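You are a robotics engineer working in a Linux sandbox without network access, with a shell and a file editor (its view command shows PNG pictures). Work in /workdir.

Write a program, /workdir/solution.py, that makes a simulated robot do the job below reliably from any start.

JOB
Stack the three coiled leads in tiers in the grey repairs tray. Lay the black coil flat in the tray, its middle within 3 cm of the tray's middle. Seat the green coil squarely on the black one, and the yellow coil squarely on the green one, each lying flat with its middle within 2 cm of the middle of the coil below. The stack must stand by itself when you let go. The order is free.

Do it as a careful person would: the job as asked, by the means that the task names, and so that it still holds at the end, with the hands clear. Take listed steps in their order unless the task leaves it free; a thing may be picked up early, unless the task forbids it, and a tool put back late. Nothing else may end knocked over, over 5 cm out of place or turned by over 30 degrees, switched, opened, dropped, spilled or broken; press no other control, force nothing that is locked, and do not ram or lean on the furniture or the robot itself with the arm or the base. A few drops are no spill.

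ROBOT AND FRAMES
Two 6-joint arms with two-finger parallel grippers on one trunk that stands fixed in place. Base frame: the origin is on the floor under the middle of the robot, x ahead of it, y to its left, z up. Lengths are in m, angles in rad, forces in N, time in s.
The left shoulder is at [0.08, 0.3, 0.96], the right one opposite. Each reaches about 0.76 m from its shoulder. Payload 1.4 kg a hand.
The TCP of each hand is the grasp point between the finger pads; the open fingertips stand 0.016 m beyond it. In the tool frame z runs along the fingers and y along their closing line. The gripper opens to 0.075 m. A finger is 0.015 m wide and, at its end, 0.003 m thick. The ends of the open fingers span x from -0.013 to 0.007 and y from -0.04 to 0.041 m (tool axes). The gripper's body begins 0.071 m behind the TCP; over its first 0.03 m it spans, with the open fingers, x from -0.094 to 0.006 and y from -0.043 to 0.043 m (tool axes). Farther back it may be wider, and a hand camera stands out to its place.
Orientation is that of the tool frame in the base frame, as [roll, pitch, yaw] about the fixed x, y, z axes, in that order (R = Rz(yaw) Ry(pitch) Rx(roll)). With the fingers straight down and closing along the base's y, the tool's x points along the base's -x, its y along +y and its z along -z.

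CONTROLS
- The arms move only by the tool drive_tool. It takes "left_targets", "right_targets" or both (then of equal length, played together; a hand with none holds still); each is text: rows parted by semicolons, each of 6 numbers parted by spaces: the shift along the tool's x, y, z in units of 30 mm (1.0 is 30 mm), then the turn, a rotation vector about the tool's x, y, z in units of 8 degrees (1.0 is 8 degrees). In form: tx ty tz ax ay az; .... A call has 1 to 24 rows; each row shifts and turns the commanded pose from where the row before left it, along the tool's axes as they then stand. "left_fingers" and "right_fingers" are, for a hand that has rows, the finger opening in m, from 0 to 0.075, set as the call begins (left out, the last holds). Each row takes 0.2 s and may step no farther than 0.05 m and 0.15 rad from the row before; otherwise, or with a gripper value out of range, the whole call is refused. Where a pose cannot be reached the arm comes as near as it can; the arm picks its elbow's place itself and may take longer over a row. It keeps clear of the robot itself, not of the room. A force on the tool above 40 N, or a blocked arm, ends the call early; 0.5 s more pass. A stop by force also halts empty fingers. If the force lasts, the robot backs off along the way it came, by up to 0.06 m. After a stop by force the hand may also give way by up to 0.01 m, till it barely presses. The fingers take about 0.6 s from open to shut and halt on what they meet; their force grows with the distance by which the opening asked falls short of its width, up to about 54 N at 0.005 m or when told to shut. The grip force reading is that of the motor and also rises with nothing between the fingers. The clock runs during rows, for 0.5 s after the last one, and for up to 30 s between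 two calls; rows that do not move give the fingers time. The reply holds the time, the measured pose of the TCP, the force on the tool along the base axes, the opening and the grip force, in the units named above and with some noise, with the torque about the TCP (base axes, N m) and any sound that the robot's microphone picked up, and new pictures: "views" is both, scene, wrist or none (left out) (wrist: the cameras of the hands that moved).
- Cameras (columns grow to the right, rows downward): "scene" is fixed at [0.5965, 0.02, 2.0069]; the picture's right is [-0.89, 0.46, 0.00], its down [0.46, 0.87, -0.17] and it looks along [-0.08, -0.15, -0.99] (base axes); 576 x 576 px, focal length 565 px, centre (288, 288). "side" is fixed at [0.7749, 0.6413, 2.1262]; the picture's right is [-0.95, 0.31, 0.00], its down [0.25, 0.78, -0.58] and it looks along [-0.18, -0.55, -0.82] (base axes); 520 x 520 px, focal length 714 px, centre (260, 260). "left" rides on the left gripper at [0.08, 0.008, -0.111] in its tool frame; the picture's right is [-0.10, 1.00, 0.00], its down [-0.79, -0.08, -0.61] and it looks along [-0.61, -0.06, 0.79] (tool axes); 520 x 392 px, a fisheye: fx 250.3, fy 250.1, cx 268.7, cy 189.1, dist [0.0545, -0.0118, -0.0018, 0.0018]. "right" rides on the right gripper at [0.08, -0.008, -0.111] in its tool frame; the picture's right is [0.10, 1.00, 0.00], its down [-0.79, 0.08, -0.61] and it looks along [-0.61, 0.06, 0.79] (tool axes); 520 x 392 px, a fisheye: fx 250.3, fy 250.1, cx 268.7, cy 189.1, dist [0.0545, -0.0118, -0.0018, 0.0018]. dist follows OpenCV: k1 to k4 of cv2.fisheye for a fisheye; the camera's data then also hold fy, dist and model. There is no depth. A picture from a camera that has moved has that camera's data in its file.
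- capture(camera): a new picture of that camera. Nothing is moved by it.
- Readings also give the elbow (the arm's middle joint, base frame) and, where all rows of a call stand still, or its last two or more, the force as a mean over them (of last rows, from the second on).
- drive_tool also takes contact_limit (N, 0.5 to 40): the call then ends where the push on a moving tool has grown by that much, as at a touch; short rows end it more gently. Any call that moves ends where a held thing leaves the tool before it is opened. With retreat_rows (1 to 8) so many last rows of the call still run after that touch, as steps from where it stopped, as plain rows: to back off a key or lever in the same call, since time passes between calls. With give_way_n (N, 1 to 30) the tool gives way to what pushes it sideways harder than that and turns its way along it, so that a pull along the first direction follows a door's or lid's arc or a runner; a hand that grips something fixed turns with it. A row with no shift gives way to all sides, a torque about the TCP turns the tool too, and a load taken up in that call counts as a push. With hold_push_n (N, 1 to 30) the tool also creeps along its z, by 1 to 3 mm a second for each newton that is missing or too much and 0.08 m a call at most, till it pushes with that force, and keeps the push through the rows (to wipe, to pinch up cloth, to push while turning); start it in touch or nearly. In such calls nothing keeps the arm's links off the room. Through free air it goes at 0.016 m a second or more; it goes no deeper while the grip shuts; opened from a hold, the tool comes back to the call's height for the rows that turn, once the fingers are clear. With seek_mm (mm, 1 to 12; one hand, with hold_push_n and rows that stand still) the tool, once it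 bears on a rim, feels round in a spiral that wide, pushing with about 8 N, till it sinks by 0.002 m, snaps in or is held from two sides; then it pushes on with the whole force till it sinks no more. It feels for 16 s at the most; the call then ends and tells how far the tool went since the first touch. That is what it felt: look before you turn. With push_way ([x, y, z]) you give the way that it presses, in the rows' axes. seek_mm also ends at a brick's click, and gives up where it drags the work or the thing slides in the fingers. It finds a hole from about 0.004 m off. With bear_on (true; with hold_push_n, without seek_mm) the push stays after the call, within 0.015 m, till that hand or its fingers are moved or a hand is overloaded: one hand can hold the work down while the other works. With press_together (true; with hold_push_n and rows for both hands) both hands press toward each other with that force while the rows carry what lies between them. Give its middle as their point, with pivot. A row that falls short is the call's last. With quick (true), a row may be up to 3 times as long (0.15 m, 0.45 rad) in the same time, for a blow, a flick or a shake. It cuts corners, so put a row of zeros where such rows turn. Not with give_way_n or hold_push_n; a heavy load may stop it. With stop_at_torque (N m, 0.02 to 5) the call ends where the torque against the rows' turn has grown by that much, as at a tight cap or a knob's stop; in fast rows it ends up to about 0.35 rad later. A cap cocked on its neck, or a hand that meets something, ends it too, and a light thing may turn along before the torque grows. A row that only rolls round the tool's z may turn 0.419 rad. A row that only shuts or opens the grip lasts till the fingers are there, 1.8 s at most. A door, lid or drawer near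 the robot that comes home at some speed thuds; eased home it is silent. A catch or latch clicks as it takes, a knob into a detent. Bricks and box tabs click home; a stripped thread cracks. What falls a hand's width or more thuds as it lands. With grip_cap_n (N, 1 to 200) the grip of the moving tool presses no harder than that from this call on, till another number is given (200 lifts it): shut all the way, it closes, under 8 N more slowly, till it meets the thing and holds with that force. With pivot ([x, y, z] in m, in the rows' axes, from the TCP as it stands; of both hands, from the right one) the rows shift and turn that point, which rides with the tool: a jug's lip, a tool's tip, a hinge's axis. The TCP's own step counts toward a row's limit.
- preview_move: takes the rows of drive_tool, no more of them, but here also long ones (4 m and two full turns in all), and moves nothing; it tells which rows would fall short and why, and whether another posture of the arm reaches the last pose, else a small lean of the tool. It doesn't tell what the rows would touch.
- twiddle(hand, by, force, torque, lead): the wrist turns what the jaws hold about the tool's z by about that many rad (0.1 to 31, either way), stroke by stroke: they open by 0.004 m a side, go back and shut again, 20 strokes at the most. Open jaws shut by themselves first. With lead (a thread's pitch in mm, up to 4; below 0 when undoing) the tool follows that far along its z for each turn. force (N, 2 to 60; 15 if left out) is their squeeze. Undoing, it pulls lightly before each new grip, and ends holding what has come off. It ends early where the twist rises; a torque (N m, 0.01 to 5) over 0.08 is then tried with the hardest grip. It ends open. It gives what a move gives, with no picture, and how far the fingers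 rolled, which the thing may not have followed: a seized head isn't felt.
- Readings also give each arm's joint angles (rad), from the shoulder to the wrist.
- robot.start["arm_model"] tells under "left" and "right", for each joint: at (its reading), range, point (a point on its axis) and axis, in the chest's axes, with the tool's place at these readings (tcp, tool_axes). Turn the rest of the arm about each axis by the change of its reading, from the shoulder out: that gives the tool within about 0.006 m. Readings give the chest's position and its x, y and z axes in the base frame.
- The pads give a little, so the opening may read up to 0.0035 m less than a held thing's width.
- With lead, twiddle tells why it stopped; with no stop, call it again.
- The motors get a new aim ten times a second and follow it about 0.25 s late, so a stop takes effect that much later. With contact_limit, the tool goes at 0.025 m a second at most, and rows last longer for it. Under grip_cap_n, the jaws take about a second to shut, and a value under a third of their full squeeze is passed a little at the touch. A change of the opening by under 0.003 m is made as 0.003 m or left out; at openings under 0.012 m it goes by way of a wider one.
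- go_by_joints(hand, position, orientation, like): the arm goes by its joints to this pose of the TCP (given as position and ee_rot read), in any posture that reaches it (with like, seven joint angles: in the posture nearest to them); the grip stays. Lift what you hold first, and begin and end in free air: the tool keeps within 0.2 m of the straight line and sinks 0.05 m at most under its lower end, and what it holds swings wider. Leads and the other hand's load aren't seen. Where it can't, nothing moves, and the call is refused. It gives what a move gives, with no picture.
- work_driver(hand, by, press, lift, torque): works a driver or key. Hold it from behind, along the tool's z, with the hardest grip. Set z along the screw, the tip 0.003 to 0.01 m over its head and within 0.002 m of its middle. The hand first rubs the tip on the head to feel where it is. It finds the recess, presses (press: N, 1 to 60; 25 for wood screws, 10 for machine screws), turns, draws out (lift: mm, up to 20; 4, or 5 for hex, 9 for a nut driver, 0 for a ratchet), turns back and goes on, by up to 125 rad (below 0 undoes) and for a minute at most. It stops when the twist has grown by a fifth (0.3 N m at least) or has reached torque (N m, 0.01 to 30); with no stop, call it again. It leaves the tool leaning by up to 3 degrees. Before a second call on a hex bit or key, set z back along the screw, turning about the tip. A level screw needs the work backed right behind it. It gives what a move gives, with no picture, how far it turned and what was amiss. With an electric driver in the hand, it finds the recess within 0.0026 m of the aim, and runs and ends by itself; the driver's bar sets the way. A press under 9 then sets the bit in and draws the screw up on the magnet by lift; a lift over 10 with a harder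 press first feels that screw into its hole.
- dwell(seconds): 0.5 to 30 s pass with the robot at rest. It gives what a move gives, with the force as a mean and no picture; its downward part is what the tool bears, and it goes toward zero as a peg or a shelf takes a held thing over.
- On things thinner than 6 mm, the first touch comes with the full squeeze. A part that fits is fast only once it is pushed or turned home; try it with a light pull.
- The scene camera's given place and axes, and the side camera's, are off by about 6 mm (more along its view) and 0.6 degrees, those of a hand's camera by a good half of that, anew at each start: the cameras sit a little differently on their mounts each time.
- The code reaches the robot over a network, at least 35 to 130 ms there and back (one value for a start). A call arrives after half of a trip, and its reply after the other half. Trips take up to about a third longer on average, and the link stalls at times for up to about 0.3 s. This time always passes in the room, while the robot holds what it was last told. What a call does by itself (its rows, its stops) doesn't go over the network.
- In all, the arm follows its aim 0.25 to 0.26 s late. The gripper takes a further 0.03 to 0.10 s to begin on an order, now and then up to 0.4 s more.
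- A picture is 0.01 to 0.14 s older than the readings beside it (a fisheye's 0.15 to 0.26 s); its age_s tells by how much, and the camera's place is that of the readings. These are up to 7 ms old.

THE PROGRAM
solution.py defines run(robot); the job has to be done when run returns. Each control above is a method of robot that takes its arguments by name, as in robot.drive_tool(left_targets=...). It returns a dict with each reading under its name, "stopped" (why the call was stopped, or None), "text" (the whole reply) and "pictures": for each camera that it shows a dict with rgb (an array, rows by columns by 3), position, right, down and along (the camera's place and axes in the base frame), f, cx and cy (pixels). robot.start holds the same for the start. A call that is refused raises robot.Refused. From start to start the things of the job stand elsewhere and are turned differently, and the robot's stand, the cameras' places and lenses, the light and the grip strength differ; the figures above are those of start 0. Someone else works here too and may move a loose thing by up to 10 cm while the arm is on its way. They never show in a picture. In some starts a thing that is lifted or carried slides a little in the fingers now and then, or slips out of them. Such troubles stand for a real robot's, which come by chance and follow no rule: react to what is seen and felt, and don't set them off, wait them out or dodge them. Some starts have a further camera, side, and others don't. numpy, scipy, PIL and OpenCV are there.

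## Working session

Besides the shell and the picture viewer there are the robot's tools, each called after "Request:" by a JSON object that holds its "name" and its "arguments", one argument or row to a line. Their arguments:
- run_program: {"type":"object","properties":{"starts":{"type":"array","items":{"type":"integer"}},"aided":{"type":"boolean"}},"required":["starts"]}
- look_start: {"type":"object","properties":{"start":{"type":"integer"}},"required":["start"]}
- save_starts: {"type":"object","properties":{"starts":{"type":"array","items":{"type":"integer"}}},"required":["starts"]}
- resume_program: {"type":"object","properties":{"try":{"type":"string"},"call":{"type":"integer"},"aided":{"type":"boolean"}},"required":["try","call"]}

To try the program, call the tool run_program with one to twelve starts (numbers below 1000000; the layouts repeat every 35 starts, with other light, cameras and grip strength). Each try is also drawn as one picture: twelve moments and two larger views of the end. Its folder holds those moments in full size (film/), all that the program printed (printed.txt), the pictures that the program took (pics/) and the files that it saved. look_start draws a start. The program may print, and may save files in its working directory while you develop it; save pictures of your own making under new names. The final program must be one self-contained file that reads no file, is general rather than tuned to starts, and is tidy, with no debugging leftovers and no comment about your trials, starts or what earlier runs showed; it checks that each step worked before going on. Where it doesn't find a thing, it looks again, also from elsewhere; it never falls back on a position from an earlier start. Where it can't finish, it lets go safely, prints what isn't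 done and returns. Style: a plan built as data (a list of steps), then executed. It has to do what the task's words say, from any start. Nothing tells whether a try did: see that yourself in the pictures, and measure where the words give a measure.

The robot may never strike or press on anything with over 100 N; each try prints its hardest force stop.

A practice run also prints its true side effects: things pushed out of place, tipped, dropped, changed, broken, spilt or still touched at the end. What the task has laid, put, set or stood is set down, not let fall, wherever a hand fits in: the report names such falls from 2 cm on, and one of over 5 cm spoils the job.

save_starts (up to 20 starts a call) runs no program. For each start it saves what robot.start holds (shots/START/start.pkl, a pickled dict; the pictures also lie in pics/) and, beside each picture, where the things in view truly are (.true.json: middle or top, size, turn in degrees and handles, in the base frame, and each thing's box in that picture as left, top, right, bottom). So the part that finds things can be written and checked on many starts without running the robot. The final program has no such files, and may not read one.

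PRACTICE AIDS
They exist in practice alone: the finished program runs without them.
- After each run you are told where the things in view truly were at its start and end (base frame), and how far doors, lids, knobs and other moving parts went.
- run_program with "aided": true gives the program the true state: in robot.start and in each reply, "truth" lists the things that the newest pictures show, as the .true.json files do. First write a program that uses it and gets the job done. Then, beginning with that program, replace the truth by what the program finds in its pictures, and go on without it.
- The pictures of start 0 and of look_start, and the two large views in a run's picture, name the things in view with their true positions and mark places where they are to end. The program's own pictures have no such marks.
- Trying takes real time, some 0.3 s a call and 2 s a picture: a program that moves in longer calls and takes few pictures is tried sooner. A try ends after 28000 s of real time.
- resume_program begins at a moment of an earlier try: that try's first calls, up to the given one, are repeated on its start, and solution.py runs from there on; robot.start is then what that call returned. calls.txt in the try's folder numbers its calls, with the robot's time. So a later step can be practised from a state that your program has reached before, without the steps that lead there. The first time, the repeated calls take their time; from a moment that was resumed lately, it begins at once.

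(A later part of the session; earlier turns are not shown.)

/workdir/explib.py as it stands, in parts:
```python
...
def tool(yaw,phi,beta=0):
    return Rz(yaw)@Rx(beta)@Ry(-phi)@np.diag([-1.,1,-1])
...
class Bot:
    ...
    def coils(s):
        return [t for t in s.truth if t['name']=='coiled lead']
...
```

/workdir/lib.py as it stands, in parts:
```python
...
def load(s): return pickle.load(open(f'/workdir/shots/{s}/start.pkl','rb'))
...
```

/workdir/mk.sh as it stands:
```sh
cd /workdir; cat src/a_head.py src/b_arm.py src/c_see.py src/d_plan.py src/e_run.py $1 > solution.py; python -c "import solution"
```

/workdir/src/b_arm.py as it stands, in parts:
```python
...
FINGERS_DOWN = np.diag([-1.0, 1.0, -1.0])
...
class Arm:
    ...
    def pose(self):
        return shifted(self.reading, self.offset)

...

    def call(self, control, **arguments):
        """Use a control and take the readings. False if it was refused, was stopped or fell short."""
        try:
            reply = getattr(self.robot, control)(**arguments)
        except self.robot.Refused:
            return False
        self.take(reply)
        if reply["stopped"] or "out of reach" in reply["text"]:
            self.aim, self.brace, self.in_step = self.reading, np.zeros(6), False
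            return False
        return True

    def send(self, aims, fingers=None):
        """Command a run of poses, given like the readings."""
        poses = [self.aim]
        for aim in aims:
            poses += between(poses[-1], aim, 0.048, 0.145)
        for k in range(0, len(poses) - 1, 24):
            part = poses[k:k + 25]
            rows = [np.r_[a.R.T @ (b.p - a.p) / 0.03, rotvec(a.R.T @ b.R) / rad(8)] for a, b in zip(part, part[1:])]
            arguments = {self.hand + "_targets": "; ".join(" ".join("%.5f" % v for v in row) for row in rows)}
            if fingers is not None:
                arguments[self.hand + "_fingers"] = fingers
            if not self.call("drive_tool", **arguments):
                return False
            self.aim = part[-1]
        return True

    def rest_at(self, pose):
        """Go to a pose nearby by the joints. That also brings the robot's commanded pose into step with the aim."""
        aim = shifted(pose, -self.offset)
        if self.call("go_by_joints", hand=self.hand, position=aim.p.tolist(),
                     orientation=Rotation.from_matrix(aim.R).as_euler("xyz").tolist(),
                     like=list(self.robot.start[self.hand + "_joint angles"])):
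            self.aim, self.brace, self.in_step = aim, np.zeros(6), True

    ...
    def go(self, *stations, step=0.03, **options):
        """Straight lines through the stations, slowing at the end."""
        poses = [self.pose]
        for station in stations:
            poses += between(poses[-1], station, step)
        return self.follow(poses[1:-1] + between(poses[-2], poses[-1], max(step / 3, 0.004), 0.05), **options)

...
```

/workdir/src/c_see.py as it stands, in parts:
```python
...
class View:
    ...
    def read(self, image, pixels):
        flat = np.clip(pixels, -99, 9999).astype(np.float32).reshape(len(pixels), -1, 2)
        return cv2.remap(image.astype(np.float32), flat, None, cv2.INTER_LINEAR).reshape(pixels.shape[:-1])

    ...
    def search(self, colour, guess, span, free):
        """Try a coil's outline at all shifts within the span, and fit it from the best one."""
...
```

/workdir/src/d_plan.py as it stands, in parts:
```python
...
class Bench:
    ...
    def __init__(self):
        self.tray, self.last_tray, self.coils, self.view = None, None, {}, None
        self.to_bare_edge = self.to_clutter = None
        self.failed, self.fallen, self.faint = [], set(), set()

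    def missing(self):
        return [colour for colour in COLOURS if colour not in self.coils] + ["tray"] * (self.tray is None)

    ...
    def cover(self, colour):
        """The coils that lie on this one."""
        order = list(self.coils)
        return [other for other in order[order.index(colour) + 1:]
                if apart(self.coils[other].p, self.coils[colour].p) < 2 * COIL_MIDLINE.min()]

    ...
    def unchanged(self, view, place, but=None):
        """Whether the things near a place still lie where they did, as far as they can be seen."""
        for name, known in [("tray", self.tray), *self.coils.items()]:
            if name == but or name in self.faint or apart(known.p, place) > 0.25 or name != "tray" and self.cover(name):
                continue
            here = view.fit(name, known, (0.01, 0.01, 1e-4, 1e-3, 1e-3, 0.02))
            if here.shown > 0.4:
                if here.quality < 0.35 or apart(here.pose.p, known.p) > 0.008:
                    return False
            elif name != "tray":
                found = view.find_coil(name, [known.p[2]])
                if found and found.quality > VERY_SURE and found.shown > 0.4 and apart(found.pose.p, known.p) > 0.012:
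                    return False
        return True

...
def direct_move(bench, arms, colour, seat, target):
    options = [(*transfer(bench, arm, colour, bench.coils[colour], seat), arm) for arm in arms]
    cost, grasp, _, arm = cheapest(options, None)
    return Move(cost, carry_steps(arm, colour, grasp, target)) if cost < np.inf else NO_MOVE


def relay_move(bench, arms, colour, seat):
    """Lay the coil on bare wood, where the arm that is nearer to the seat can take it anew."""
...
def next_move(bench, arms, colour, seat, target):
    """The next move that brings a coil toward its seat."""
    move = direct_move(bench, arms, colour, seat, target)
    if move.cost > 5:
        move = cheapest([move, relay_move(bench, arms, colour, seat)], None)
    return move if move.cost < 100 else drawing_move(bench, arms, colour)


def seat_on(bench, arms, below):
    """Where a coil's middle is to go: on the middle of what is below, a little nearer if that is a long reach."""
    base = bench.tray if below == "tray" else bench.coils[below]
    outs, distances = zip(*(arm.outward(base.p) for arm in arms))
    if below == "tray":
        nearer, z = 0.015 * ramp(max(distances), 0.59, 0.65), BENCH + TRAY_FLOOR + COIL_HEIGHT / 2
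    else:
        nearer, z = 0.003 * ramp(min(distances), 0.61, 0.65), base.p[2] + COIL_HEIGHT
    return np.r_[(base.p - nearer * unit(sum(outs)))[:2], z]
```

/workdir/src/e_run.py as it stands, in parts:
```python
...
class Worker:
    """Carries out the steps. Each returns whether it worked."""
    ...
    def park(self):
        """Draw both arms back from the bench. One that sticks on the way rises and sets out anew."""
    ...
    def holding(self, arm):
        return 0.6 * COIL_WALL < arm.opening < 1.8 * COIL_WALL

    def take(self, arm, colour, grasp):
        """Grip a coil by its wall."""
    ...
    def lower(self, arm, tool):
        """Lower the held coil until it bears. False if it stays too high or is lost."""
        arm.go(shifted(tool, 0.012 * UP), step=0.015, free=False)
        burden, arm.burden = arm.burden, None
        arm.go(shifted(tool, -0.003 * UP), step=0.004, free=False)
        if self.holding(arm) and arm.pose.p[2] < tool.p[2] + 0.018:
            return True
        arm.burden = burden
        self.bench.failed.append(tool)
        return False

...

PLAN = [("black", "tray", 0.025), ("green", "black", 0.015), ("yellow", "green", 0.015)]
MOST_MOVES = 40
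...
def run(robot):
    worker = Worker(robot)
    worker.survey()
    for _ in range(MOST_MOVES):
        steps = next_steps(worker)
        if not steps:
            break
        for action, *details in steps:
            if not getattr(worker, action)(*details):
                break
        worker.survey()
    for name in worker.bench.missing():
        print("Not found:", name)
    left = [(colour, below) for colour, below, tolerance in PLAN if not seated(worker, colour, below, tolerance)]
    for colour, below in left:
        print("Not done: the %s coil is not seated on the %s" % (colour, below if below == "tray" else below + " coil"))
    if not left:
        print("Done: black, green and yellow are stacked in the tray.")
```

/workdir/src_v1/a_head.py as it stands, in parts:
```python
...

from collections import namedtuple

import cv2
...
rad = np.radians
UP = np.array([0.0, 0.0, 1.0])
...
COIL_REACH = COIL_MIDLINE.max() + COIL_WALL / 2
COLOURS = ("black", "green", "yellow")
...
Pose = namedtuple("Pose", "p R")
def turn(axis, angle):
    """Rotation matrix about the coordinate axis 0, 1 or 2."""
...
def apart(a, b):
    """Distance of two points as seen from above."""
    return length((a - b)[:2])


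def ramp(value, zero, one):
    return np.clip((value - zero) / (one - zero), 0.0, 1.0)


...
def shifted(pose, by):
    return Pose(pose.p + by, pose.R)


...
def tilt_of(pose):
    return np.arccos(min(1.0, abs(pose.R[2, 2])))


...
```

```bash
cd /workdir; grep -v '^$' runs/013_start34/printed.txt | cut -c1-260 | head -60; sed -n 14,26p runs/013_start34/calls.txt | cut -c1-400
```

```text
SURVEY call 5 t7 tray [526 -43] T[520 -61 925] tilt 0 | black [504 256 915] t0 T[495 234 915] tilt 0 | green [463 -294 915] t0 T[460 -310 918] tilt 3 | yellow [808 -253 915] t0 T[799 -266 915] tilt 0
 TAKE left black angle -25 pitch 42 reach 0.426
    see@7 wrist black d [-10 -23 0] [ 1. -1.  0.] q0.95 s1.00 
     go [550 289 968] err [1 -1 0] F [5.2, 1.5, 0.5] w 0.042 
    see@9 wrist black d [0 -3 0] [ 1. -1.  0.] q0.92 s0.97 
     go [550 289 923] err [1 1 1] F [-0.5, 0.1, 1.9] w 0.042 
   take -> True w 0.0155 err [1 1 0] read z 926 F [3.8, 0.0, 4.0]
 LAY left black tray
    see@15 wrist black d [0 -3 -3] [0. 1. 0.] q0.91 s0.82 
    see@16 scene black d [-2 5 0] [-0. -0.  3.] q0.92 s0.68 [523 -43 992]T[514 -58 983] tilt 4
     go [529 15 942] err [0 -1 -1] F [0.2, -1.2, 1.0] w 0.0155 
     go [529 15 927] err [4 -6 10] F [2.3, -2.9, 3.4] w 0.0155 
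   release [526 -43 919] tilt 0 reach 0.570 offset [8 30 -3] high 7
      !! call 19 ["left hand out of reach, approached as far as the arm can: row 1 (row 1: the arm can't take that pose from this posture; short by 0.0 m and 0.052 rad)"]
     go [533 9 978] err [-4 6 -32] F [1.7, -2.7, -1.1] w 0.0355 
   lay -> True
     go [240 300 1010] err [-4 7 -22] F [1.7, -0.9, 2.2] w 0.0355 
SURVEY call 23 t38 tray [530 -48] T[525 -66 925] tilt 0 | green [463 -294 915] t0 T[460 -310 918] tilt 3 | yellow [808 -253 915] t0 T[799 -266 915] tilt 0 | black [531 -46 919] t0 T[523 -63 919] tilt 0
 TAKE right green angle 37 pitch 35 reach 0.383
     go [499 -340 968] err [1 0 8] F [2.3, 0.3, 1.4] w 0.042 
    see@25 wrist green d [-9 -23 0] [-1.  0. -0.] q1.00 s0.70 
     go [499 -340 968] err [0 0 -4] F [0.2, 0.8, 2.6] w 0.042 
    see@27 wrist green d [-1 3 -1] [-1. -1. -0.] q1.00 s0.93 
     go [499 -340 923] err [2 0 0] F [1.2, -0.9, 2.6] w 0.042 
   take -> True w 0.016 err [2 0 -1] read z 923 F [-0.5, 0.4, 2.1]
 LAY right green black
    see@33 wrist green d [-6 -1 0] [ 1.  1. -0.] q0.99 s0.80 
    see@34 scene green d [3 0 0] [0. 0. 1.] q0.93 s0.57 [527 -45 993]T[520 -63 999] tilt 3
     go [531 -102 968] err [-1 -2 -2] F [0.3, 1.9, 0.1] w 0.016 
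     go [531 -102 953] err [-4 -2 -1] F [2.5, 1.7, 3.9] w 0.016 
   release [531 -46 949] tilt 0 reach 0.494 offset [14 20 -1] high -4
     go [531 -102 994] err [1 0 -1] F [-5.2, -2.5, -3.7] w 0.0351 
   lay -> True
SURVEY call 40 t65 tray [531 -48] T[526 -66 925] tilt 0 | yellow [808 -253 915] t0 T[799 -266 915] tilt 0 | black [531 -46 919] t0 T[523 -63 919] tilt 0 | green [527 -48 949] t0 T[520 -66 950] tilt 0
 DRAW right yellow pitch 49 roll 95 [-120 -4 0] reach 0.715
     go [760 -252 980] err [1 0 10] F [-2.1, -0.3, -0.8] w 0.0 
    see@42 wrist yellow d [-1 17 -2] [-0.  3. -0.] q0.99 s0.93 
     go [760 -252 980] err [0 0 1] F [-1.7, -0.1, 0.5] w 0.0 
    see@44 wrist yellow d [1 1 -4] [ 0.  2. -0.] q1.01 s0.83 
     go [760 -252 935] err [0 -2 0] F [-6.7, -1.0, 0.8] w 0.0 
     press err [-1 0 -4] [-0. -0.  0.] aim [-15 0 -43] F [-3.0, -1.9, 2.3]
     press err [0 0 -5] [-0. -1.  0.] aim [-31 0 -41] F [7.1, -0.8, 3.1]
     go [640 -256 935] err [0 0 -5] F [7.1, -0.8, 3.1] w 0.0 
     go [646 -256 975] err [0 -1 -4] F [-2.8, -0.3, -2.9] w 0.0 
   draw -> True
SURVEY call 51 t89 tray [531 -48] T[526 -66 925] tilt 0 | yellow [685 -257 915] t0 T[679 -271 915] tilt 0 | black [531 -46 919] t0 T[523 -63 919] tilt 0 | green [527 -48 949] t0 T[520 -66 950] tilt 0
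 TAKE right yellow angle 29 pitch 47 reach 0.593
    see@53 wrist yellow d [-6 -9 -6] [-2.  3. -0.] q0.95 s0.85 
     go [660 -310 968] err [1 0 -1] F [6.3, 1.0, 0.6] w 0.042 
    see@55 wrist yellow d [0 -3 -4] [-2.  3. -0.] q0.94 s1.00 
     go [660 -310 923] err [2 0 6] F [0.2, 0.5, 2.8] w 0.042 
   take -> True w 0.0147 err [2 -1 7] read z 925 F [0.1, 0.8, 3.1]
 LAY right yellow green
    see@61 wrist yellow d [0 2 -7] [ 2.  1. -0.] q0.94 s0.88 
    see@62 scene yellow d [-7 4 0] [ 0.  0. -1.] q0.88 s0.58 [518 -41 995]T[509 -60 1000] tilt 3
     go [511 -104 1027] err [0 -2 0] F [-5.3, -3.2, -5.0] w 0.0147 
    see@64 wrist yellow d [1 1 0] [ 2.  1. -0.] q0.91 s0.88 
    see@65 scene yellow d [-2 2 0] [ 0.  0. -0.] q0.83 s0.62 [525 -47 1004]T[517 -67 1010] tilt 3
     go [510 -104 1013] err [0 -1 0] F [4.3, 4.3, -0.4] w 0.0147 
     go [510 -104 998] err [-3 -3 2] F [3.4, 3.7, 2.6] w 0.0147 
14 24.2 s drive_tool
15 24.4 s capture
16 24.6 s capture
17 26.8 s drive_tool
18 28.5 s drive_tool
19 30.3 s drive_tool
20 32.1 s drive_tool
21 36.6 s drive_tool
22 37.5 s go_by_joints
23 37.7 s capture
24 42.8 s drive_tool
25 42.9 s capture
26 44.8 s drive_tool
```

```bash
cd /workdir; grep -l "out of reach" runs/*/printed.txt; for f in $(grep -l "out of reach" runs/*/printed.txt | grep -v 013_); do echo == $f; grep -v '^$' $f | grep -B2 -A3 "out of reach" | cut -c1-260 | head -40; done
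```

```text
runs/003_start0/printed.txt
runs/011_start9/printed.txt
runs/013_start34/printed.txt
== runs/003_start0/printed.txt
   TRUTH  [([0.558, 0.142, 0.915], -176.0, 0, [0.9, 0.931]), ([0.491, -0.32, 0.915], -101.0, 0, [0.9, 0.931]), ([0.772, -0.352, 0.915], 140.0, 0, [0.9, 0.931])]
look0        t=4.0 left pos [0.3462 0.2713 1.0299] err mm [-161.8  129.3  -30.1] deg [ 0.2 -1.2  0. ] F [-1.7, 0.8, -0.1] w 0.075 0.1 
taken ['stopped', 'text', 'clock', 'left_position', 'left_ee_rot', 'left_force', 'left_ft_torque', 'left_grip_width', 'left_grip_force', 'left_joint angles', 'left_elbow', 'right_position', 'right_ee_rot', 'right_force', 'right_ft_torque', 'right_grip_width', 
look1        t=5.3 left pos [0.3946 0.2688 0.9707] err mm [-163.4  126.8  -29.3] deg [ 0.3 -0.6 -0.1] F [-2.1, -0.5, 0.4] w 0.075 0.0 
hover        t=7.8 left pos [0.4349 0.3161 0.9495] err mm [-161.7  128.1  -31.5] deg [ 0.5 -0.2  0.1] F [0.1, -1.4, 1.0] w 0.04 0.0 
still        t=9.4 left pos [0.4348 0.3161 0.9495] err mm [-161.8  128.1  -31.5] deg [ 0.5 -0.2  0.1] F [2.5, 0.3, 1.3] w 0.04 0.0 
== runs/011_start9/printed.txt
SURVEY call 61 t119 tray [577 -15]  | yellow [823 -372 915] t0 T[840 -355 915] tilt 0 | black [572 -14 919] t0 T[590 1 919] tilt 0 | green [571 -17 949] t0 T[586 -4 950] tilt 0
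 DRAW right yellow pitch 67 roll 75 [-120 8 0] reach 0.777
      !! call 62 ['right hand out of reach, approached as far as the arm can: row 1 (row 1: joint 4 at its end (1 is at the shoulder); short by 0.003 m and 0.0 rad)', 'stops so far: 1, the hardest at 40 N']
     go [769 -365 961] err [-568 67 51] F [-1.7, 0.4, -1.6] w 0.0 FALSE
   draw -> False
SURVEY call 63 t122 tray [577 -15]  | yellow [823 -372 915] t0 T[840 -355 915] tilt 0 | black [572 -14 919] t0 T[590 1 919] tilt 0 | green [571 -17 949] t0 T[586 -4 950] tilt 0
--
 DRAW right yellow pitch 43 roll 95 [-120 9 0] reach 0.703
    see@103 wrist yellow d [-5 7 12] [ 3. -3.  0.] q0.99 s0.83 
      !! call 104 ['right hand out of reach, approached as far as the arm can: row 3 (row 3: joint 3 at its end (1 is at the shoulder); short by 0.005 m and 0.017 rad)', 'stops so far: 2, the hardest at 40 N']
     go [702 -362 967] err [4 -1 -3] F [0.4, 0.5, -0.8] w 0.0 FALSE
   draw -> False
      !! call 105 ['right hand out of reach, approached as far as the arm can: row 6 (row 6: joint 3 at its end (1 is at the shoulder); short by 0.034 m and 0.105 rad)', 'stops so far: 2, the hardest at 40 N']
     go [210 -300 1000] err [433 -52 7] F [-2.7, 0.6, -4.1] w 0.0351 FALSE
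SURVEY call 106 t207 tray [577 -15] T[591 0 925] tilt 0 | black [572 -14 919] t0 T[590 1 919] tilt 0 | green [571 -17 949] t0 T[586 -4 950] tilt 0 | yellow [754 -368 915] t0 T[770 -352 915] tilt 0
 DRAW right yellow pitch 49 roll 55 [-120 8 0] reach 0.697
    see@109 wrist yellow d [-2 2 6] [ 2. -2.  0.] q0.94 s0.88 
      !! call 110 ['right hand out of reach, approached as far as the arm can: row 1 (row 1: joint 3 at its end (1 is at the shoulder); short by 0.003 m and 0.017 rad)', 'stops so far: 2, the hardest at 40 N']
     go [702 -361 935] err [2 -2 24] F [-8.5, 0.9, -8.2] w 0.0 FALSE
     go [710 -363 1004] err [-27 3 -47] F [-2.9, -0.8, -4.2] w 0.0 
   draw -> False
      !! call 112 ['right hand out of reach, approached as far as the arm can: row 6 (row 6: joint 3 at its end (1 is at the shoulder); short by 0.021 m and 0.052 rad)', 'stops so far: 2, the hardest at 40 N']
     go [210 -300 1000] err [397 -50 20] F [5.9, -0.1, 5.3] w 0.0351 FALSE
SURVEY call 113 t216 tray [577 -15] T[591 0 925] tilt 0 | black [572 -14 919] t0 T[590 1 919] tilt 0 | green [571 -17 949] t0 T[586 -4 950] tilt 0 | yellow [752 -369 915] t0 T[770 -352 915] tilt 0
 DRAW right yellow pitch 52 roll 30 [-120 8 0] reach 0.693
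      !! call 114 ['right hand out of reach, approached as far as the arm can: row 4 (row 4: joint 3 at its end (1 is at the shoulder); short by 0.02 m and 0.105 rad)', 'stops so far: 2, the hardest at 40 N']
     go [700 -365 965] err [-55 9 39] F [-2.5, 0.7, -0.2] w 0.0 FALSE
   draw -> False
      !! call 115 ['right hand out of reach, approached as far as the arm can: row 2 (row 2: joint 3 at its end (1 is at the shoulder); short by 0.029 m and 0.07 rad)', 'stops so far: 2, the hardest at 40 N']
     go [210 -300 1000] err [437 -56 1] F [0.1, -0.4, 1.6] w 0.0351 FALSE
SURVEY call 116 t220 tray [577 -15] T[591 0 925] tilt 0 | black [572 -14 919] t0 T[590 1 919] tilt 0 | green [571 -17 949] t0 T[586 -4 950] tilt 0 | yellow [753 -368 915] t0 T[770 -352 915] tilt 0
 DRAW right yellow pitch 52 roll 30 [-120 8 0] reach 0.694
--
     go [701 -364 965] err [1 -1 3] F [8.7, -0.1, 5.8] w 0.0 
    see@121 wrist yellow d [1 0 7] [ 2. -3. -0.] q0.94 s0.90 
      !! call 122 ['right hand out of reach, approached as far as the arm can: row 1 (row 1: joint 3 at its end (1 is at the shoulder); short by 0.005 m and 0.0 rad)', 'stops so far: 2, the hardest at 40 N']
     go [701 -364 935] err [1 0 32] F [7.8, -1.3, 4.8] w 0.0 FALSE
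     go [707 -365 1012] err [-29 5 -66] F [-3.3, 0.1, -4.4] w 0.0 
   draw -> False
```

```bash
cd /workdir; cat > x3.py <<'EOF'

def run(robot):
    np.set_printoptions(precision=3,suppress=True)
    def show(tag,r):
        print(tag,r['clock'],r['left_position'],r['left_ee_rot'],[l[:300] for l in r['text'].split('\n') if l and not l.startswith(('left_','right_','chest','clock','truth'))][:3])
    def rows(R,ds): return '; '.join(' '.join('%.4f'%v for v in np.r_[R.T@np.array(d)/0.03,0,0,0]) for d in ds)
    R=turn(1,-rad(20))@FINGERS_DOWN
    r=robot.go_by_joints(hand='left',position=[0.5,0.3,1.1],orientation=Rotation.from_matrix(R).as_euler('xyz').tolist(),like=list(robot.start['left_joint angles']));show('start',r)
    r=robot.drive_tool(left_targets=rows(R,[(0.02,0,0)]*12+[(0,-0.02,0)]*4));show('out',r)
    r=robot.drive_tool(left_targets=rows(R,[(0,0,0)]*2));show('still',r)
    r=robot.drive_tool(left_targets=rows(R,[(-0.04,0,0)]*6));show('back',r)
    r=robot.drive_tool(left_targets=rows(R,[(0,0,0)]*2));show('still',r)
    r=robot.go_by_joints(hand='left',position=list(r['left_position']),orientation=list(r['left_ee_rot']),like=list(robot.start['left_joint angles']));show('same',r)
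    print('\n'*3000)
EOF
sh mk.sh x3.py
```

```text
(no output)
```

Request:
{"name": "run_program", "arguments": {
  "starts": [0],
  "aided": true
}}

```text
start 0: the program crashed; ended at 0 s after 1 calls; force stops 0; side effects: none; picture: runs/015_start0/film.png
truly, at the start (base frame, m): coiled lead middle [0.558, 0.142, 0.915], turned -176.0 degrees; repairs tray top [0.533, -0.1, 0.904], turned -90.0 degrees; coiled lead middle [0.491, -0.32, 0.915], turned -101.0 degrees; coiled lead middle [0.772, -0.352, 0.915], turned 140.0 degrees; offcut of cable middle [0.438, -0.553, 0.883]; repairs tray middle [0.533, -0.1, 0.925], turned -90.0 degrees; channel four level knob middle [0.616, 0.419, 0.944], turned to 110.0 degrees (shut 0.0, open 270.0); channel three level knob middle [0.616, 0.469, 0.944], turned to 160.0 degrees (shut 0.0, open 270.0); channel four bass knob middle [0.659, 0.419, 0.944], turned to 70.0 degrees (shut 0.0, open 270.0); channel two level knob middle [0.616, 0.519, 0.944], turned to 135.0 degrees (shut 0.0, open 270.0); channel three bass knob middle [0.659, 0.469, 0.944], turned to 110.0 degrees (shut 0.0, open 270.0); channel one level knob middle [0.616, 0.569, 0.944], turned to 70.0 degrees (shut 0.0, open 270.0); channel four treble knob middle [0.702, 0.419, 0.944], turned to 135.0 degrees (shut 0.0, open 270.0); small mixer middle [0.678, 0.494, 0.917], turned -90.0 degrees; channel two bass knob middle [0.659, 0.519, 0.944], turned to 160.0 degrees (shut 0.0, open 270.0); case lid middle [0.182, -0.667, 1.06], turned to 0.0 degrees (shut 0.0, open 88.0)
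truly, at the end (base frame, m): coiled lead middle [0.558, 0.142, 0.915], turned -176.0 degrees; repairs tray top [0.533, -0.1, 0.904], turned -90.0 degrees; coiled lead middle [0.491, -0.32, 0.915], turned -101.0 degrees; coiled lead middle [0.772, -0.352, 0.915], turned 140.0 degrees; offcut of cable middle [0.438, -0.553, 0.883]; repairs tray middle [0.533, -0.1, 0.925], turned -90.0 degrees; channel four level knob middle [0.616, 0.419, 0.944], turned to 110.0 degrees (shut 0.0, open 270.0); channel three level knob middle [0.616, 0.469, 0.944], turned to 160.0 degrees (shut 0.0, open 270.0); channel four bass knob middle [0.659, 0.419, 0.944], turned to 70.0 degrees (shut 0.0, open 270.0); channel two level knob middle [0.616, 0.519, 0.944], turned to 135.0 degrees (shut 0.0, open 270.0); channel three bass knob middle [0.659, 0.469, 0.944], turned to 110.0 degrees (shut 0.0, open 270.0); channel one level knob middle [0.616, 0.569, 0.944], turned to 70.0 degrees (shut 0.0, open 270.0); channel four treble knob middle [0.702, 0.419, 0.944], turned to 135.0 degrees (shut 0.0, open 270.0); small mixer middle [0.678, 0.494, 0.917], turned -90.0 degrees; channel two bass knob middle [0.659, 0.519, 0.944], turned to 160.0 degrees (shut 0.0, open 270.0); case lid middle [0.182, -0.667, 1.06], turned to 0.0 degrees (shut 0.0, open 88.0)
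truly, parts that move: channel four level knob turns from 0 (shut) to 270 (open) degrees: 110 at the start, 110 to 110 on the way, 110 at the end; channel three level knob turns from 0 (shut) to 270 (open) degrees: 160 at the start, 160 to 160 on the way, 160 at the end; channel four bass knob turns from 0 (shut) to 270 (open) degrees: 70 at the start, 70 to 70 on the way, 70 at the end; channel two level knob turns from 0 (shut) to 270 (open) degrees: 135 at the start, 135 to 135 on the way, 135 at the end; channel three bass knob turns from 0 (shut) to 270 (open) degrees: 110 at the start, 110 to 110 on the way, 110 at the end; channel one level knob turns from 0 (shut) to 270 (open) degrees: 70 at the start, 70 to 70 on the way, 70 at the end; channel four treble knob turns from 0 (shut) to 270 (open) degrees: 135 at the start, 135 to 135 on the way, 135 at the end; channel two bass knob turns from 0 (shut) to 270 (open) degrees: 160 at the start, 160 to 160 on the way, 160 at the end
Traceback (most recent call last):
  File "solution.py", line 1147, in run
    r=robot.go_by_joints(hand='left',position=[0.5,0.3,1.1],orientation=Rotation.from_matrix(R).as_euler('xyz').tolist(),like=list(robot.start['left_joint angles']));show('start',r)
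Refused: it found no way there; nothing moved
```

```bash
cd /workdir; grep -v '^$' runs/015*/printed.txt
```

```text
Traceback (most recent call last):
  File "solution.py", line 1147, in run
    r=robot.go_by_joints(hand='left',position=[0.5,0.3,1.1],orientation=Rotation.from_matrix(R).as_euler('xyz').tolist(),like=list(robot.start['left_joint angles']));show('start',r)
Refused: it found no way there; nothing moved
```

```bash
cd /workdir; python - <<'EOF'
s=open('x3.py').read()
a=s.index("    r=robot.go_by_joints(hand='left',position=[0.5")
b=s.index("\n",a)
s=s[:a]+"    w=Worker(robot);w.park();w.arms[0].go(Pose(np.array([0.5,0.3,1.05]),R));R=w.arms[0].aim.R;print('aim',w.arms[0].aim.p,w.arms[0].reading.p)"+s[b:]
s=s.replace("(0.02,0,0)]*12","(0.02,0,0)]*14")
open('x3.py','w').write(s)
EOF
sh mk.sh x3.py
```

```text
(no output)
```

Request:
{"name": "run_program", "arguments": {
  "starts": [0],
  "aided": true
}}

```text
start 0: the program ran to its end; ended at 17 s after 10 calls; force stops 0; side effects: none; picture: runs/016_start0/film.png
truly, at the start (base frame, m): coiled lead middle [0.558, 0.142, 0.915], turned -176.0 degrees; repairs tray top [0.533, -0.1, 0.904], turned -90.0 degrees; coiled lead middle [0.491, -0.32, 0.915], turned -101.0 degrees; coiled lead middle [0.772, -0.352, 0.915], turned 140.0 degrees; offcut of cable middle [0.438, -0.553, 0.883]; repairs tray middle [0.533, -0.1, 0.925], turned -90.0 degrees; channel four level knob middle [0.616, 0.419, 0.944], turned to 110.0 degrees (shut 0.0, open 270.0); channel three level knob middle [0.616, 0.469, 0.944], turned to 160.0 degrees (shut 0.0, open 270.0); channel four bass knob middle [0.659, 0.419, 0.944], turned to 70.0 degrees (shut 0.0, open 270.0); channel two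 level knob middle [0.616, 0.519, 0.944], turned to 135.0 degrees (shut 0.0, open 270.0); channel three bass knob middle [0.659, 0.469, 0.944], turned to 110.0 degrees (shut 0.0, open 270.0); channel one level knob middle [0.616, 0.569, 0.944], turned to 70.0 degrees (shut 0.0, open 270.0); channel four treble knob middle [0.702, 0.419, 0.944], turned to 135.0 degrees (shut 0.0, open 270.0); small mixer middle [0.678, 0.494, 0.917], turned -90.0 degrees; channel two bass knob middle [0.659, 0.519, 0.944], turned to 160.0 degrees (shut 0.0, open 270.0); case lid middle [0.182, -0.667, 1.06], turned to 0.0 degrees (shut 0.0, open 88.0)
truly, at the end (base frame, m): coiled lead middle [0.558, 0.142, 0.915], turned -176.0 degrees; repairs tray top [0.533, -0.1, 0.904], turned -90.0 degrees; coiled lead middle [0.491, -0.32, 0.915], turned -101.0 degrees; coiled lead middle [0.772, -0.352, 0.915], turned 140.0 degrees; offcut of cable middle [0.438, -0.553, 0.883]; repairs tray middle [0.533, -0.1, 0.925], turned -90.0 degrees; case lid middle [0.182, -0.667, 1.06], turned to 0.0 degrees (shut 0.0, open 88.0); channel four level knob middle [0.616, 0.419, 0.944], turned to 110.0 degrees (shut 0.0, open 270.0); channel three level knob middle [0.616, 0.469, 0.944], turned to 160.0 degrees (shut 0.0, open 270.0); channel four bass knob middle [0.659, 0.419, 0.944], turned to 70.0 degrees (shut 0.0, open 270.0); channel two level knob middle [0.616, 0.519, 0.944], turned to 135.0 degrees (shut 0.0, open 270.0); channel three bass knob middle [0.659, 0.469, 0.944], turned to 110.0 degrees (shut 0.0, open 270.0); channel one level knob middle [0.616, 0.569, 0.944], turned to 70.0 degrees (shut 0.0, open 270.0)
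truly, parts that move: channel four level knob turns from 0 (shut) to 270 (open) degrees: 110 at the start, 110 to 110 on the way, 110 at the end; channel three level knob turns from 0 (shut) to 270 (open) degrees: 160 at the start, 160 to 160 on the way, 160 at the end; channel four bass knob turns from 0 (shut) to 270 (open) degrees: 70 at the start, 70 to 70 on the way, 70 at the end; channel two level knob turns from 0 (shut) to 270 (open) degrees: 135 at the start, 135 to 135 on the way, 135 at the end; channel three bass knob turns from 0 (shut) to 270 (open) degrees: 110 at the start, 110 to 110 on the way, 110 at the end; channel one level knob turns from 0 (shut) to 270 (open) degrees: 70 at the start, 70 to 70 on the way, 70 at the end; channel four treble knob turns from 0 (shut) to 270 (open) degrees: 135 at the start, 135 to 135 on the way, 135 at the end; channel two bass knob turns from 0 (shut) to 270 (open) degrees: 160 at the start, 160 to 160 on the way, 160 at the end
```

```bash
cd /workdir; grep -v '^$' runs/016*/printed.txt
```

```text
aim [0.501 0.3   1.049] [0.5   0.299 1.052]
out 11.9 [0.5276, 0.2989, 1.0525] [3.138, 0.421, 3.137] ['left hand out of reach, approached as far as the arm can: row 1 (row 1: joint 4 at its end (1 is at the shoulder); short by 0.01 m and 0.0 rad)', "left joints allow a turn about the tool's z of: [2.094, -2.094]"]
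still 12.9 [0.5284, 0.299, 1.0529] [3.138, 0.422, 3.137] ["left joints allow a turn about the tool's z of: [2.094, -2.094]"]
back 14.8 [0.273, 0.3017, 1.0503] [3.138, 0.356, 3.135] ["left joints allow a turn about the tool's z of: [2.269, -2.269]"]
still 15.8 [0.271, 0.3009, 1.0477] [3.138, 0.346, 3.134] ["left joints allow a turn about the tool's z of: [2.269, -2.269]"]
same 16.6 [0.2711, 0.301, 1.0476] [3.138, 0.346, 3.134] []
```

```bash
cd /workdir; cat sum3.py; python sum.py '012*' '013*'; python sum3.py '012*' '013*'
```

```text
import re,sys,glob,numpy as np
V=lambda s:np.array([int(x) for x in s.split()])
for d in sorted(sum([glob.glob('runs/'+p) for p in sys.argv[1:]],[])):
    L=[l.rstrip() for l in open(d+'/printed.txt') if l.strip()];pend=None;hov=None
    for l in L:
        w=l.split()
        if w[0]=='LAY': col=w[2];hand=w[1][0];hov=None;ns=0
        elif w[0].startswith('see@') and w[1]=='scene':
            m=re.search(r'q([\d.]+) s([\d.]+) \[(.*?)\](?:T\[(.*?)\] tilt (\d+))?',l);hov=m;ns+=1
        elif w[0]=='release' and hov: pend=(V(re.search(r'\[(.*?)\]',l)[1]),w[w.index('tilt')+1],w[-1])
        elif w[0]=='SURVEY' and pend:
            m=re.search(col+r' \[(.*?)\] t\d+ T\[(.*?)\]',l)
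            if m and hov[4]:
                sf,tf,sh,th=V(m[1]),V(m[2]),V(hov[3]),V(hov[4]);e=(sf-pend[0])[:2]
                if np.hypot(*e)>=float(5): print(d[5:],hand,col,'err',e,'= sight',((sf-tf)-(sh-th))[:2],'+ move',((tf-th)-(pend[0]-sh))[:2],'q',hov[1],'s',hov[2],'n',ns,'tilt plan',pend[1],'hover true',hov[5],'dz',(th-sh)[2],'h',pend[2])
            pend=None
012_start17 [13, 3, 4] Tlb x Tlb Trg SLIP BACK x Trg x Dry Try 178 clock 237.2
012_start24 [8, 5, 5] Tlb Trg Dry Try 144 clock 185.9
012_start5 [3, 3, 4] Tlb Trg Dry Try 134 clock 179.4
012_start9 [7, 1, 9] Tlb Trg CHG x Trg Dry Try 137 clock 181.5
013_start15 [6, 7, 2] Tlb t0/h15 Trg t0/h11 Try SLIP BACK x Try SLIP BACK x Try t0/h-1 81 clock 135.7
013_start17 [19, 4, 3] Tlb t14/h4 Trg SLIP BACK x Trg SLIP BACK x Trg SLIP BACK x Trg t12/h-2 Dry Try SLIP BACK x Try t10/h-1 111 clock 205.5
013_start18 [18, 2, 9] Tlb t0/h5 Trg t12/h6 Dry Dry Try via SLIP BACK x Try via SLIP BACK x Try via SLIP BACK x Try via SLIP BACK x Try via t0/h0 Tly t4/h-13 144 clock 256.6
013_start2 [2, 2, 5] Trb t0/h4 Trg t0/h1 Try t0/h-7 63 clock 99.5
013_start23 [21, 2, 4] Tlb t0/h-2 Trg via t0/h-3 Tlg t0/h0 Dry Try via t0/h-4 Tly t0/h-2 109 clock 185.6
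013_start27 [10, 4, 3] Tlb t0/h4 Trg t2/h3 Dry Dry Try t8/h1 85 clock 143.2
013_start28 [None, None, 38] Tlb CHG x Tlb t0/h1 Tlg SLIP BACK x Tlg SLIP BACK x Tlg t0/h-6 Try SLIP BACK x Try t0/h3 Not found: black Not done: the black coil is no Not done: the green coil is no Not done: the yellow coil is n 104 clock 187.3
013_start34 [2, 4, 6] Tlb t0/h7 OOR Trg t0/h-4 Dry Try t0/h-1 71 clock 120.2
013_start4 [13, 5, 4] Tlb t0/h1 Trg t4/h5 Dry Try t6/h-4 67 clock 121.7
013_start8 [16, 4, 6] Tlb via t0/h3 Trb t0/h2 Trg CHG BACK t0/h-5 x Trg t2/h2 Dry Try t2/h2 111 clock 188.8
013_start15 l black err [ 5 -5] = sight [ 3 -3] + move [ 2 -2] q 0.81 s 0.72 n 2 tilt plan 0 hover true 6 dz -12 h 15
013_start15 r green err [ 6 -3] = sight [ 2 -5] + move [4 2] q 0.94 s 0.73 n 2 tilt plan 0 hover true 3 dz -11 h 11
013_start17 l black err [5 0] = sight [1 0] + move [4 0] q 0.92 s 0.75 n 2 tilt plan 14 hover true 21 dz -6 h 4
013_start17 r yellow err [6 5] = sight [1 3] + move [5 2] q 0.78 s 0.77 n 2 tilt plan 10 hover true 14 dz 4 h -1
013_start18 r green err [5 1] = sight [ 0 -2] + move [5 3] q 0.84 s 0.67 n 1 tilt plan 12 hover true 17 dz -7 h 6
013_start18 l yellow err [0 8] = sight [3 4] + move [-3  4] q 0.86 s 0.70 n 3 tilt plan 4 hover true 10 dz 15 h -13
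013_start2 r yellow err [-5  2] = sight [0 3] + move [-5 -1] q 0.91 s 0.55 n 2 tilt plan 0 hover true 1 dz 9 h -7
013_start23 l black err [-5  2] = sight [-2  1] + move [-3  1] q 0.85 s 0.60 n 2 tilt plan 0 hover true 2 dz 4 h -2
013_start27 r green err [1 5] = sight [1 2] + move [0 3] q 0.84 s 0.72 n 3 tilt plan 2 hover true 4 dz -7 h 3
013_start27 r yellow err [ 6 -1] = sight [3 3] + move [ 3 -4] q 0.96 s 0.68 n 1 tilt plan 8 hover true 8 dz -3 h 1
013_start28 l green err [-6 -6] = sight [ 0 -6] + move [-6  0] q 0.93 s 0.35 n 2 tilt plan 0 hover true 4 dz 10 h -6
013_start28 r yellow err [15 34] = sight [ 8 27] + move [7 7] q 0.99 s 0.55 n 2 tilt plan 0 hover true 2 dz -1 h 3
013_start34 l black err [ 5 -3] = sight [-1  2] + move [ 6 -5] q 0.92 s 0.68 n 1 tilt plan 0 hover true 4 dz -9 h 7
013_start34 r yellow err [-5 -3] = sight [-1 -1] + move [-4 -2] q 0.83 s 0.62 n 2 tilt plan 0 hover true 3 dz 6 h -1
013_start4 l black err [5 2] = sight [2 2] + move [3 0] q 0.94 s 0.52 n 1 tilt plan 0 hover true 1 dz -4 h 1
013_start4 r green err [ 6 -1] = sight [4 0] + move [ 2 -1] q 0.92 s 0.63 n 2 tilt plan 4 hover true 6 dz -7 h 5
013_start8 r green err [5 0] = sight [ 3 -8] + move [2 8] q 0.91 s 0.60 n 1 tilt plan 0 hover true 3 dz -2 h -5
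013_start8 r yellow err [-4 -3] = sight [-1 -2] + move [-3 -1] q 0.93 s 0.62 n 1 tilt plan 2 hover true 3 dz -4 h 2
```

```bash
cd /workdir; cp -r src src_v2; python - <<'EOF'
import re
def sub(f,a,b):
    s=open(f).read(); assert s.count(a)==1,(f,a,s.count(a)); open(f,'w').write(s.replace(a,b))
sub('src/a_head.py','from collections import namedtuple\n','import re\nfrom collections import Counter, namedtuple\n')
f='src/b_arm.py'
sub(f,'''    def call(self, control, **arguments):
        """Use a control and take the readings. False if it was refused, was stopped or fell short."""
        try:
            reply = getattr(self.robot, control)(**arguments)
        except self.robot.Refused:
            return False
        self.take(reply)
        if reply["stopped"] or "out of reach" in reply["text"]:
            self.aim, self.brace, self.in_step = self.reading, np.zeros(6), False
            return False
        return True
''','''    def call(self, control, aims, **arguments):
        """Use a control that commands these aims, and note how far it got. False if refused, stopped or short."""
        try:
            reply = getattr(self.robot, control)(**arguments)
        except self.robot.Refused:
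            return False
        self.take(reply)
        short = re.search(r"out of reach\\D*(\\d*)", reply["text"])
        self.aim = aims[:int(short[1])][-1] if short and short[1].strip("0") else aims[-1]
        if reply["stopped"]:
            self.aim, self.brace = self.reading, np.zeros(6)
        if reply["stopped"] or short:
            self.in_step = False
            return False
        return True
''')
sub(f,'''            if not self.call("drive_tool", **arguments):
                return False
            self.aim = part[-1]
''','''            if not self.call("drive_tool", part[1:], **arguments):
                return False
''')
sub(f,'''        if self.call("go_by_joints", hand=self.hand, position=aim.p.tolist(),''','''        if self.call("go_by_joints", [aim], hand=self.hand, position=aim.p.tolist(),''')
sub(f,'''            self.aim, self.brace, self.in_step = aim, np.zeros(6), True''','''            self.brace, self.in_step = np.zeros(6), True''')
sub(f,'''re.search(r"out of reach\\D*(\\d*)", reply["text"])
        self.aim = aims[:int(short[1])][-1] if short and short[1].strip("0") else aims[-1]''','''re.search(r"out of reach.*?row ([1-9]\\d*)", reply["text"])
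        self.aim = aims[:int(short[1])][-1] if short else aims[-1]''')
f='src/d_plan.py'
sub(f,'''            if here.shown > 0.4:
''','''            if here.shown > (0.4 if name == "tray" else 0.65):
''')
sub(f,'0.015 * ramp(max(distances), 0.59, 0.65)','0.015 * ramp(min(distances), 0.56, 0.62)')
sub(f,'self.failed, self.fallen, self.faint = [], set(), set()','self.failed, self.fallen, self.faint, self.touched_up = [], set(), set(), Counter()')
f='src/e_run.py'
sub(f,'''        arm.go(shifted(tool, -0.003 * UP), step=0.004, free=False)
        if self.holding(arm) and arm.pose.p[2] < tool.p[2] + 0.018:''','''        for depth in (0.003, 0.013):
            arm.go(shifted(tool, -depth * UP), step=0.004, free=False)
            if arm.pose.p[2] > tool.p[2] - depth - 0.003 or not self.holding(arm):
                break
        if self.holding(arm) and arm.pose.p[2] < tool.p[2] + 0.022:''')
s=open(f).read()
a=s.index('PLAN = [');b=s.index('def run(robot)')
s=s[:a]+'''Tier = namedtuple("Tier", "colour below wanted allowed")

PLAN = [Tier("black", "tray", wanted=0.024, allowed=0.028),
        Tier("green", "black", wanted=0.013, allowed=0.018),
        Tier("yellow", "green", wanted=0.013, allowed=0.018)]
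MOST_MOVES, MOST_TOUCH_UPS = 40, 2


def seated(worker, tier, tolerance):
    """Whether a coil is seen to lie flat on the thing below, with its middle within the tolerance."""
    bench = worker.bench
    if {tier.colour, tier.below, "tray"} & set(bench.missing()):
        return False
    coil, base = bench.coils[tier.colour], bench.tray if tier.below == "tray" else bench.coils[tier.below]
    return (apart(coil.p, base.p) < tolerance and tilt_of(coil) < rad(4)
            and abs(coil.p[2] - seat_on(bench, worker.arms, tier.below)[2]) < 0.008)


def next_steps(worker):
    """The steps of the next move, for the lowest tier that needs one."""
    bench, arms = worker.bench, worker.arms
    for number, tier in enumerate(PLAN, 1):
        colour, upper = tier.colour, COLOURS[number:]
        if {colour, "tray"} & set(bench.missing()):
            return []
        seat = seat_on(bench, arms, tier.below)
        if not seated(worker, tier, tier.allowed):
            in_the_way = [other for other, coil in bench.coils.items() if other in upper
                          and (other in bench.cover(colour) or apart(coil.p, seat) < 2 * COIL_REACH - 0.004)]
            if in_the_way:
                return relay_move(bench, arms, in_the_way[-1], seat).steps
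            return next_move(bench, arms, colour, seat, tier.below).steps
        untidy = colour in bench.fallen or not seated(worker, tier, tier.wanted)
        if untidy and not bench.cover(colour) and bench.touched_up[colour] < MOST_TOUCH_UPS:
            bench.touched_up[colour] += 1
            steps = direct_move(bench, arms, colour, seat, tier.below).steps
            if steps:
                return steps
    return []


'''+s[b:]
s=s.replace('''    left = [(colour, below) for colour, below, tolerance in PLAN if not seated(worker, colour, below, tolerance)]
    for colour, below in left:
''','''    left = [tier for tier in PLAN if not seated(worker, tier, tier.allowed)]
    for colour, below, *_ in left:
''')
open(f,'w').write(s)
EOF
sh mk.sh dbg.py; cat t6.py; python - <<'EOF'
import json,glob,numpy as np
for k in range(35):
    t=json.load(open(glob.glob(f'/workdir/shots/{k}/pics/*scene*.true.json')[0]))
    t=t if isinstance(t,list) else t.get('things',t)
    tr=[x for x in t if x['name']=='repairs tray' and 'centre' in x][0]['centre']
    d=[np.hypot(tr[0]-0.08,tr[1]-y) for y in (.3,-.3)]
    print(k,tr[:2],np.round(d,3),end=' | ')
EOF
```

```text
exec(open('lib.py').read())
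class Fake: pass
def describe(st):
    if st[0]=='draw':
        R=st[3].R;g=np.degrees(np.arccos(-R[2,2]));return 'draw%s g%.0f roll%.0f %.0fmm'%(st[1].hand[0],g,np.degrees(np.arctan2(R[2,1],-R[2,0])),length(st[4])*1e3)
def sim(s,rng=None):
    r=Fake();r.start=load(s);arms=[Arm(r,h) for h in HANDS];b=Bench();v=View(r.start['pictures']['scene'])
    v.hide([x for a in arms for x in a.bodies()],3) if s%35 not in (2,15) else None
    b.survey(v,b.missing())
    if b.missing(): print(s,'missing',b.missing());return
    b.chart(v);out=[];t0=time.time()
    if rng is not None:
        a=rng.uniform(0,6.28);c=shifted(b.coils['yellow'],rng.uniform(.05,.1)*np.array([np.cos(a),np.sin(a),0]))
        if b.room(carry(c,COIL_UNDERSIDE),'yellow')>0.005: b.coils['yellow']=c
    yd=arms[1].outward(b.coils['yellow'].p)[1]
    for colour,below in zip(COLOURS,('tray','black','green')):
        line=[]
        for k in range(7):
            seat=seat_on(b,arms,below);m=next_move(b,arms,colour,seat,below)
            if not m.steps: line.append('STUCK');break
            st=m.steps[0]
            if st[0]=='draw':
                pts=carry(shifted(st[3],b.coils[colour].p),HAND_SHUT)
                line.append(describe(st)+' gap%.0f low%.0f'%(1e3*b.room(pts+np.linspace(0,1,5)[:,None,None]*st[4],colour),1e3*(pts[:,2].min()-BENCH)));b.lay(colour,shifted(b.coils[colour],st[4]*.85));continue
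            tgt=m.steps[1][2];final=isinstance(tgt,str);sp=seat if final else tgt
            w=landing(b,st[1],colour,st[3],sp,0.008)
            line.append('%s%s p%.0f t%.0f/%.0f c%.1f'%('' if final else 'via',st[1].hand[0].upper(),np.degrees(np.arccos(-st[3].R[2,2])),np.degrees(tilt_of(w.down)),np.degrees(tilt_of(w.above)),m.cost))
            b.lay(colour,Pose(sp,turn(2,bearing(w.down.R[:,0]))))
            if final: break
        out.append(', '.join(line))
    print('%2d y%.2f'%(s,yd),' | '.join(out),'%.0fs'%(time.time()-t0),flush=True)
if __name__=='__main__':
    for s in eval(sys.argv[1]): sim(s,np.random.default_rng(s) if len(sys.argv)>2 else None)
0 [0.533, -0.1] [0.604 0.495] | 1 [0.57, -0.055] [0.605 0.548] | 2 [0.481, -0.15] [0.603 0.428] | 3 [0.57, 0.022] [0.563 0.586] | 4 [0.62, 0.022] [0.607 0.629] | 5 [0.57, -0.041] [0.597 0.554] | 6 [0.52, -0.04] [0.556 0.511] | 7 [0.52, -0.017] [0.542 0.523] | Traceback (most recent call last):
  File "<stdin>", line 5, in <module>
IndexError: list index out of range
```

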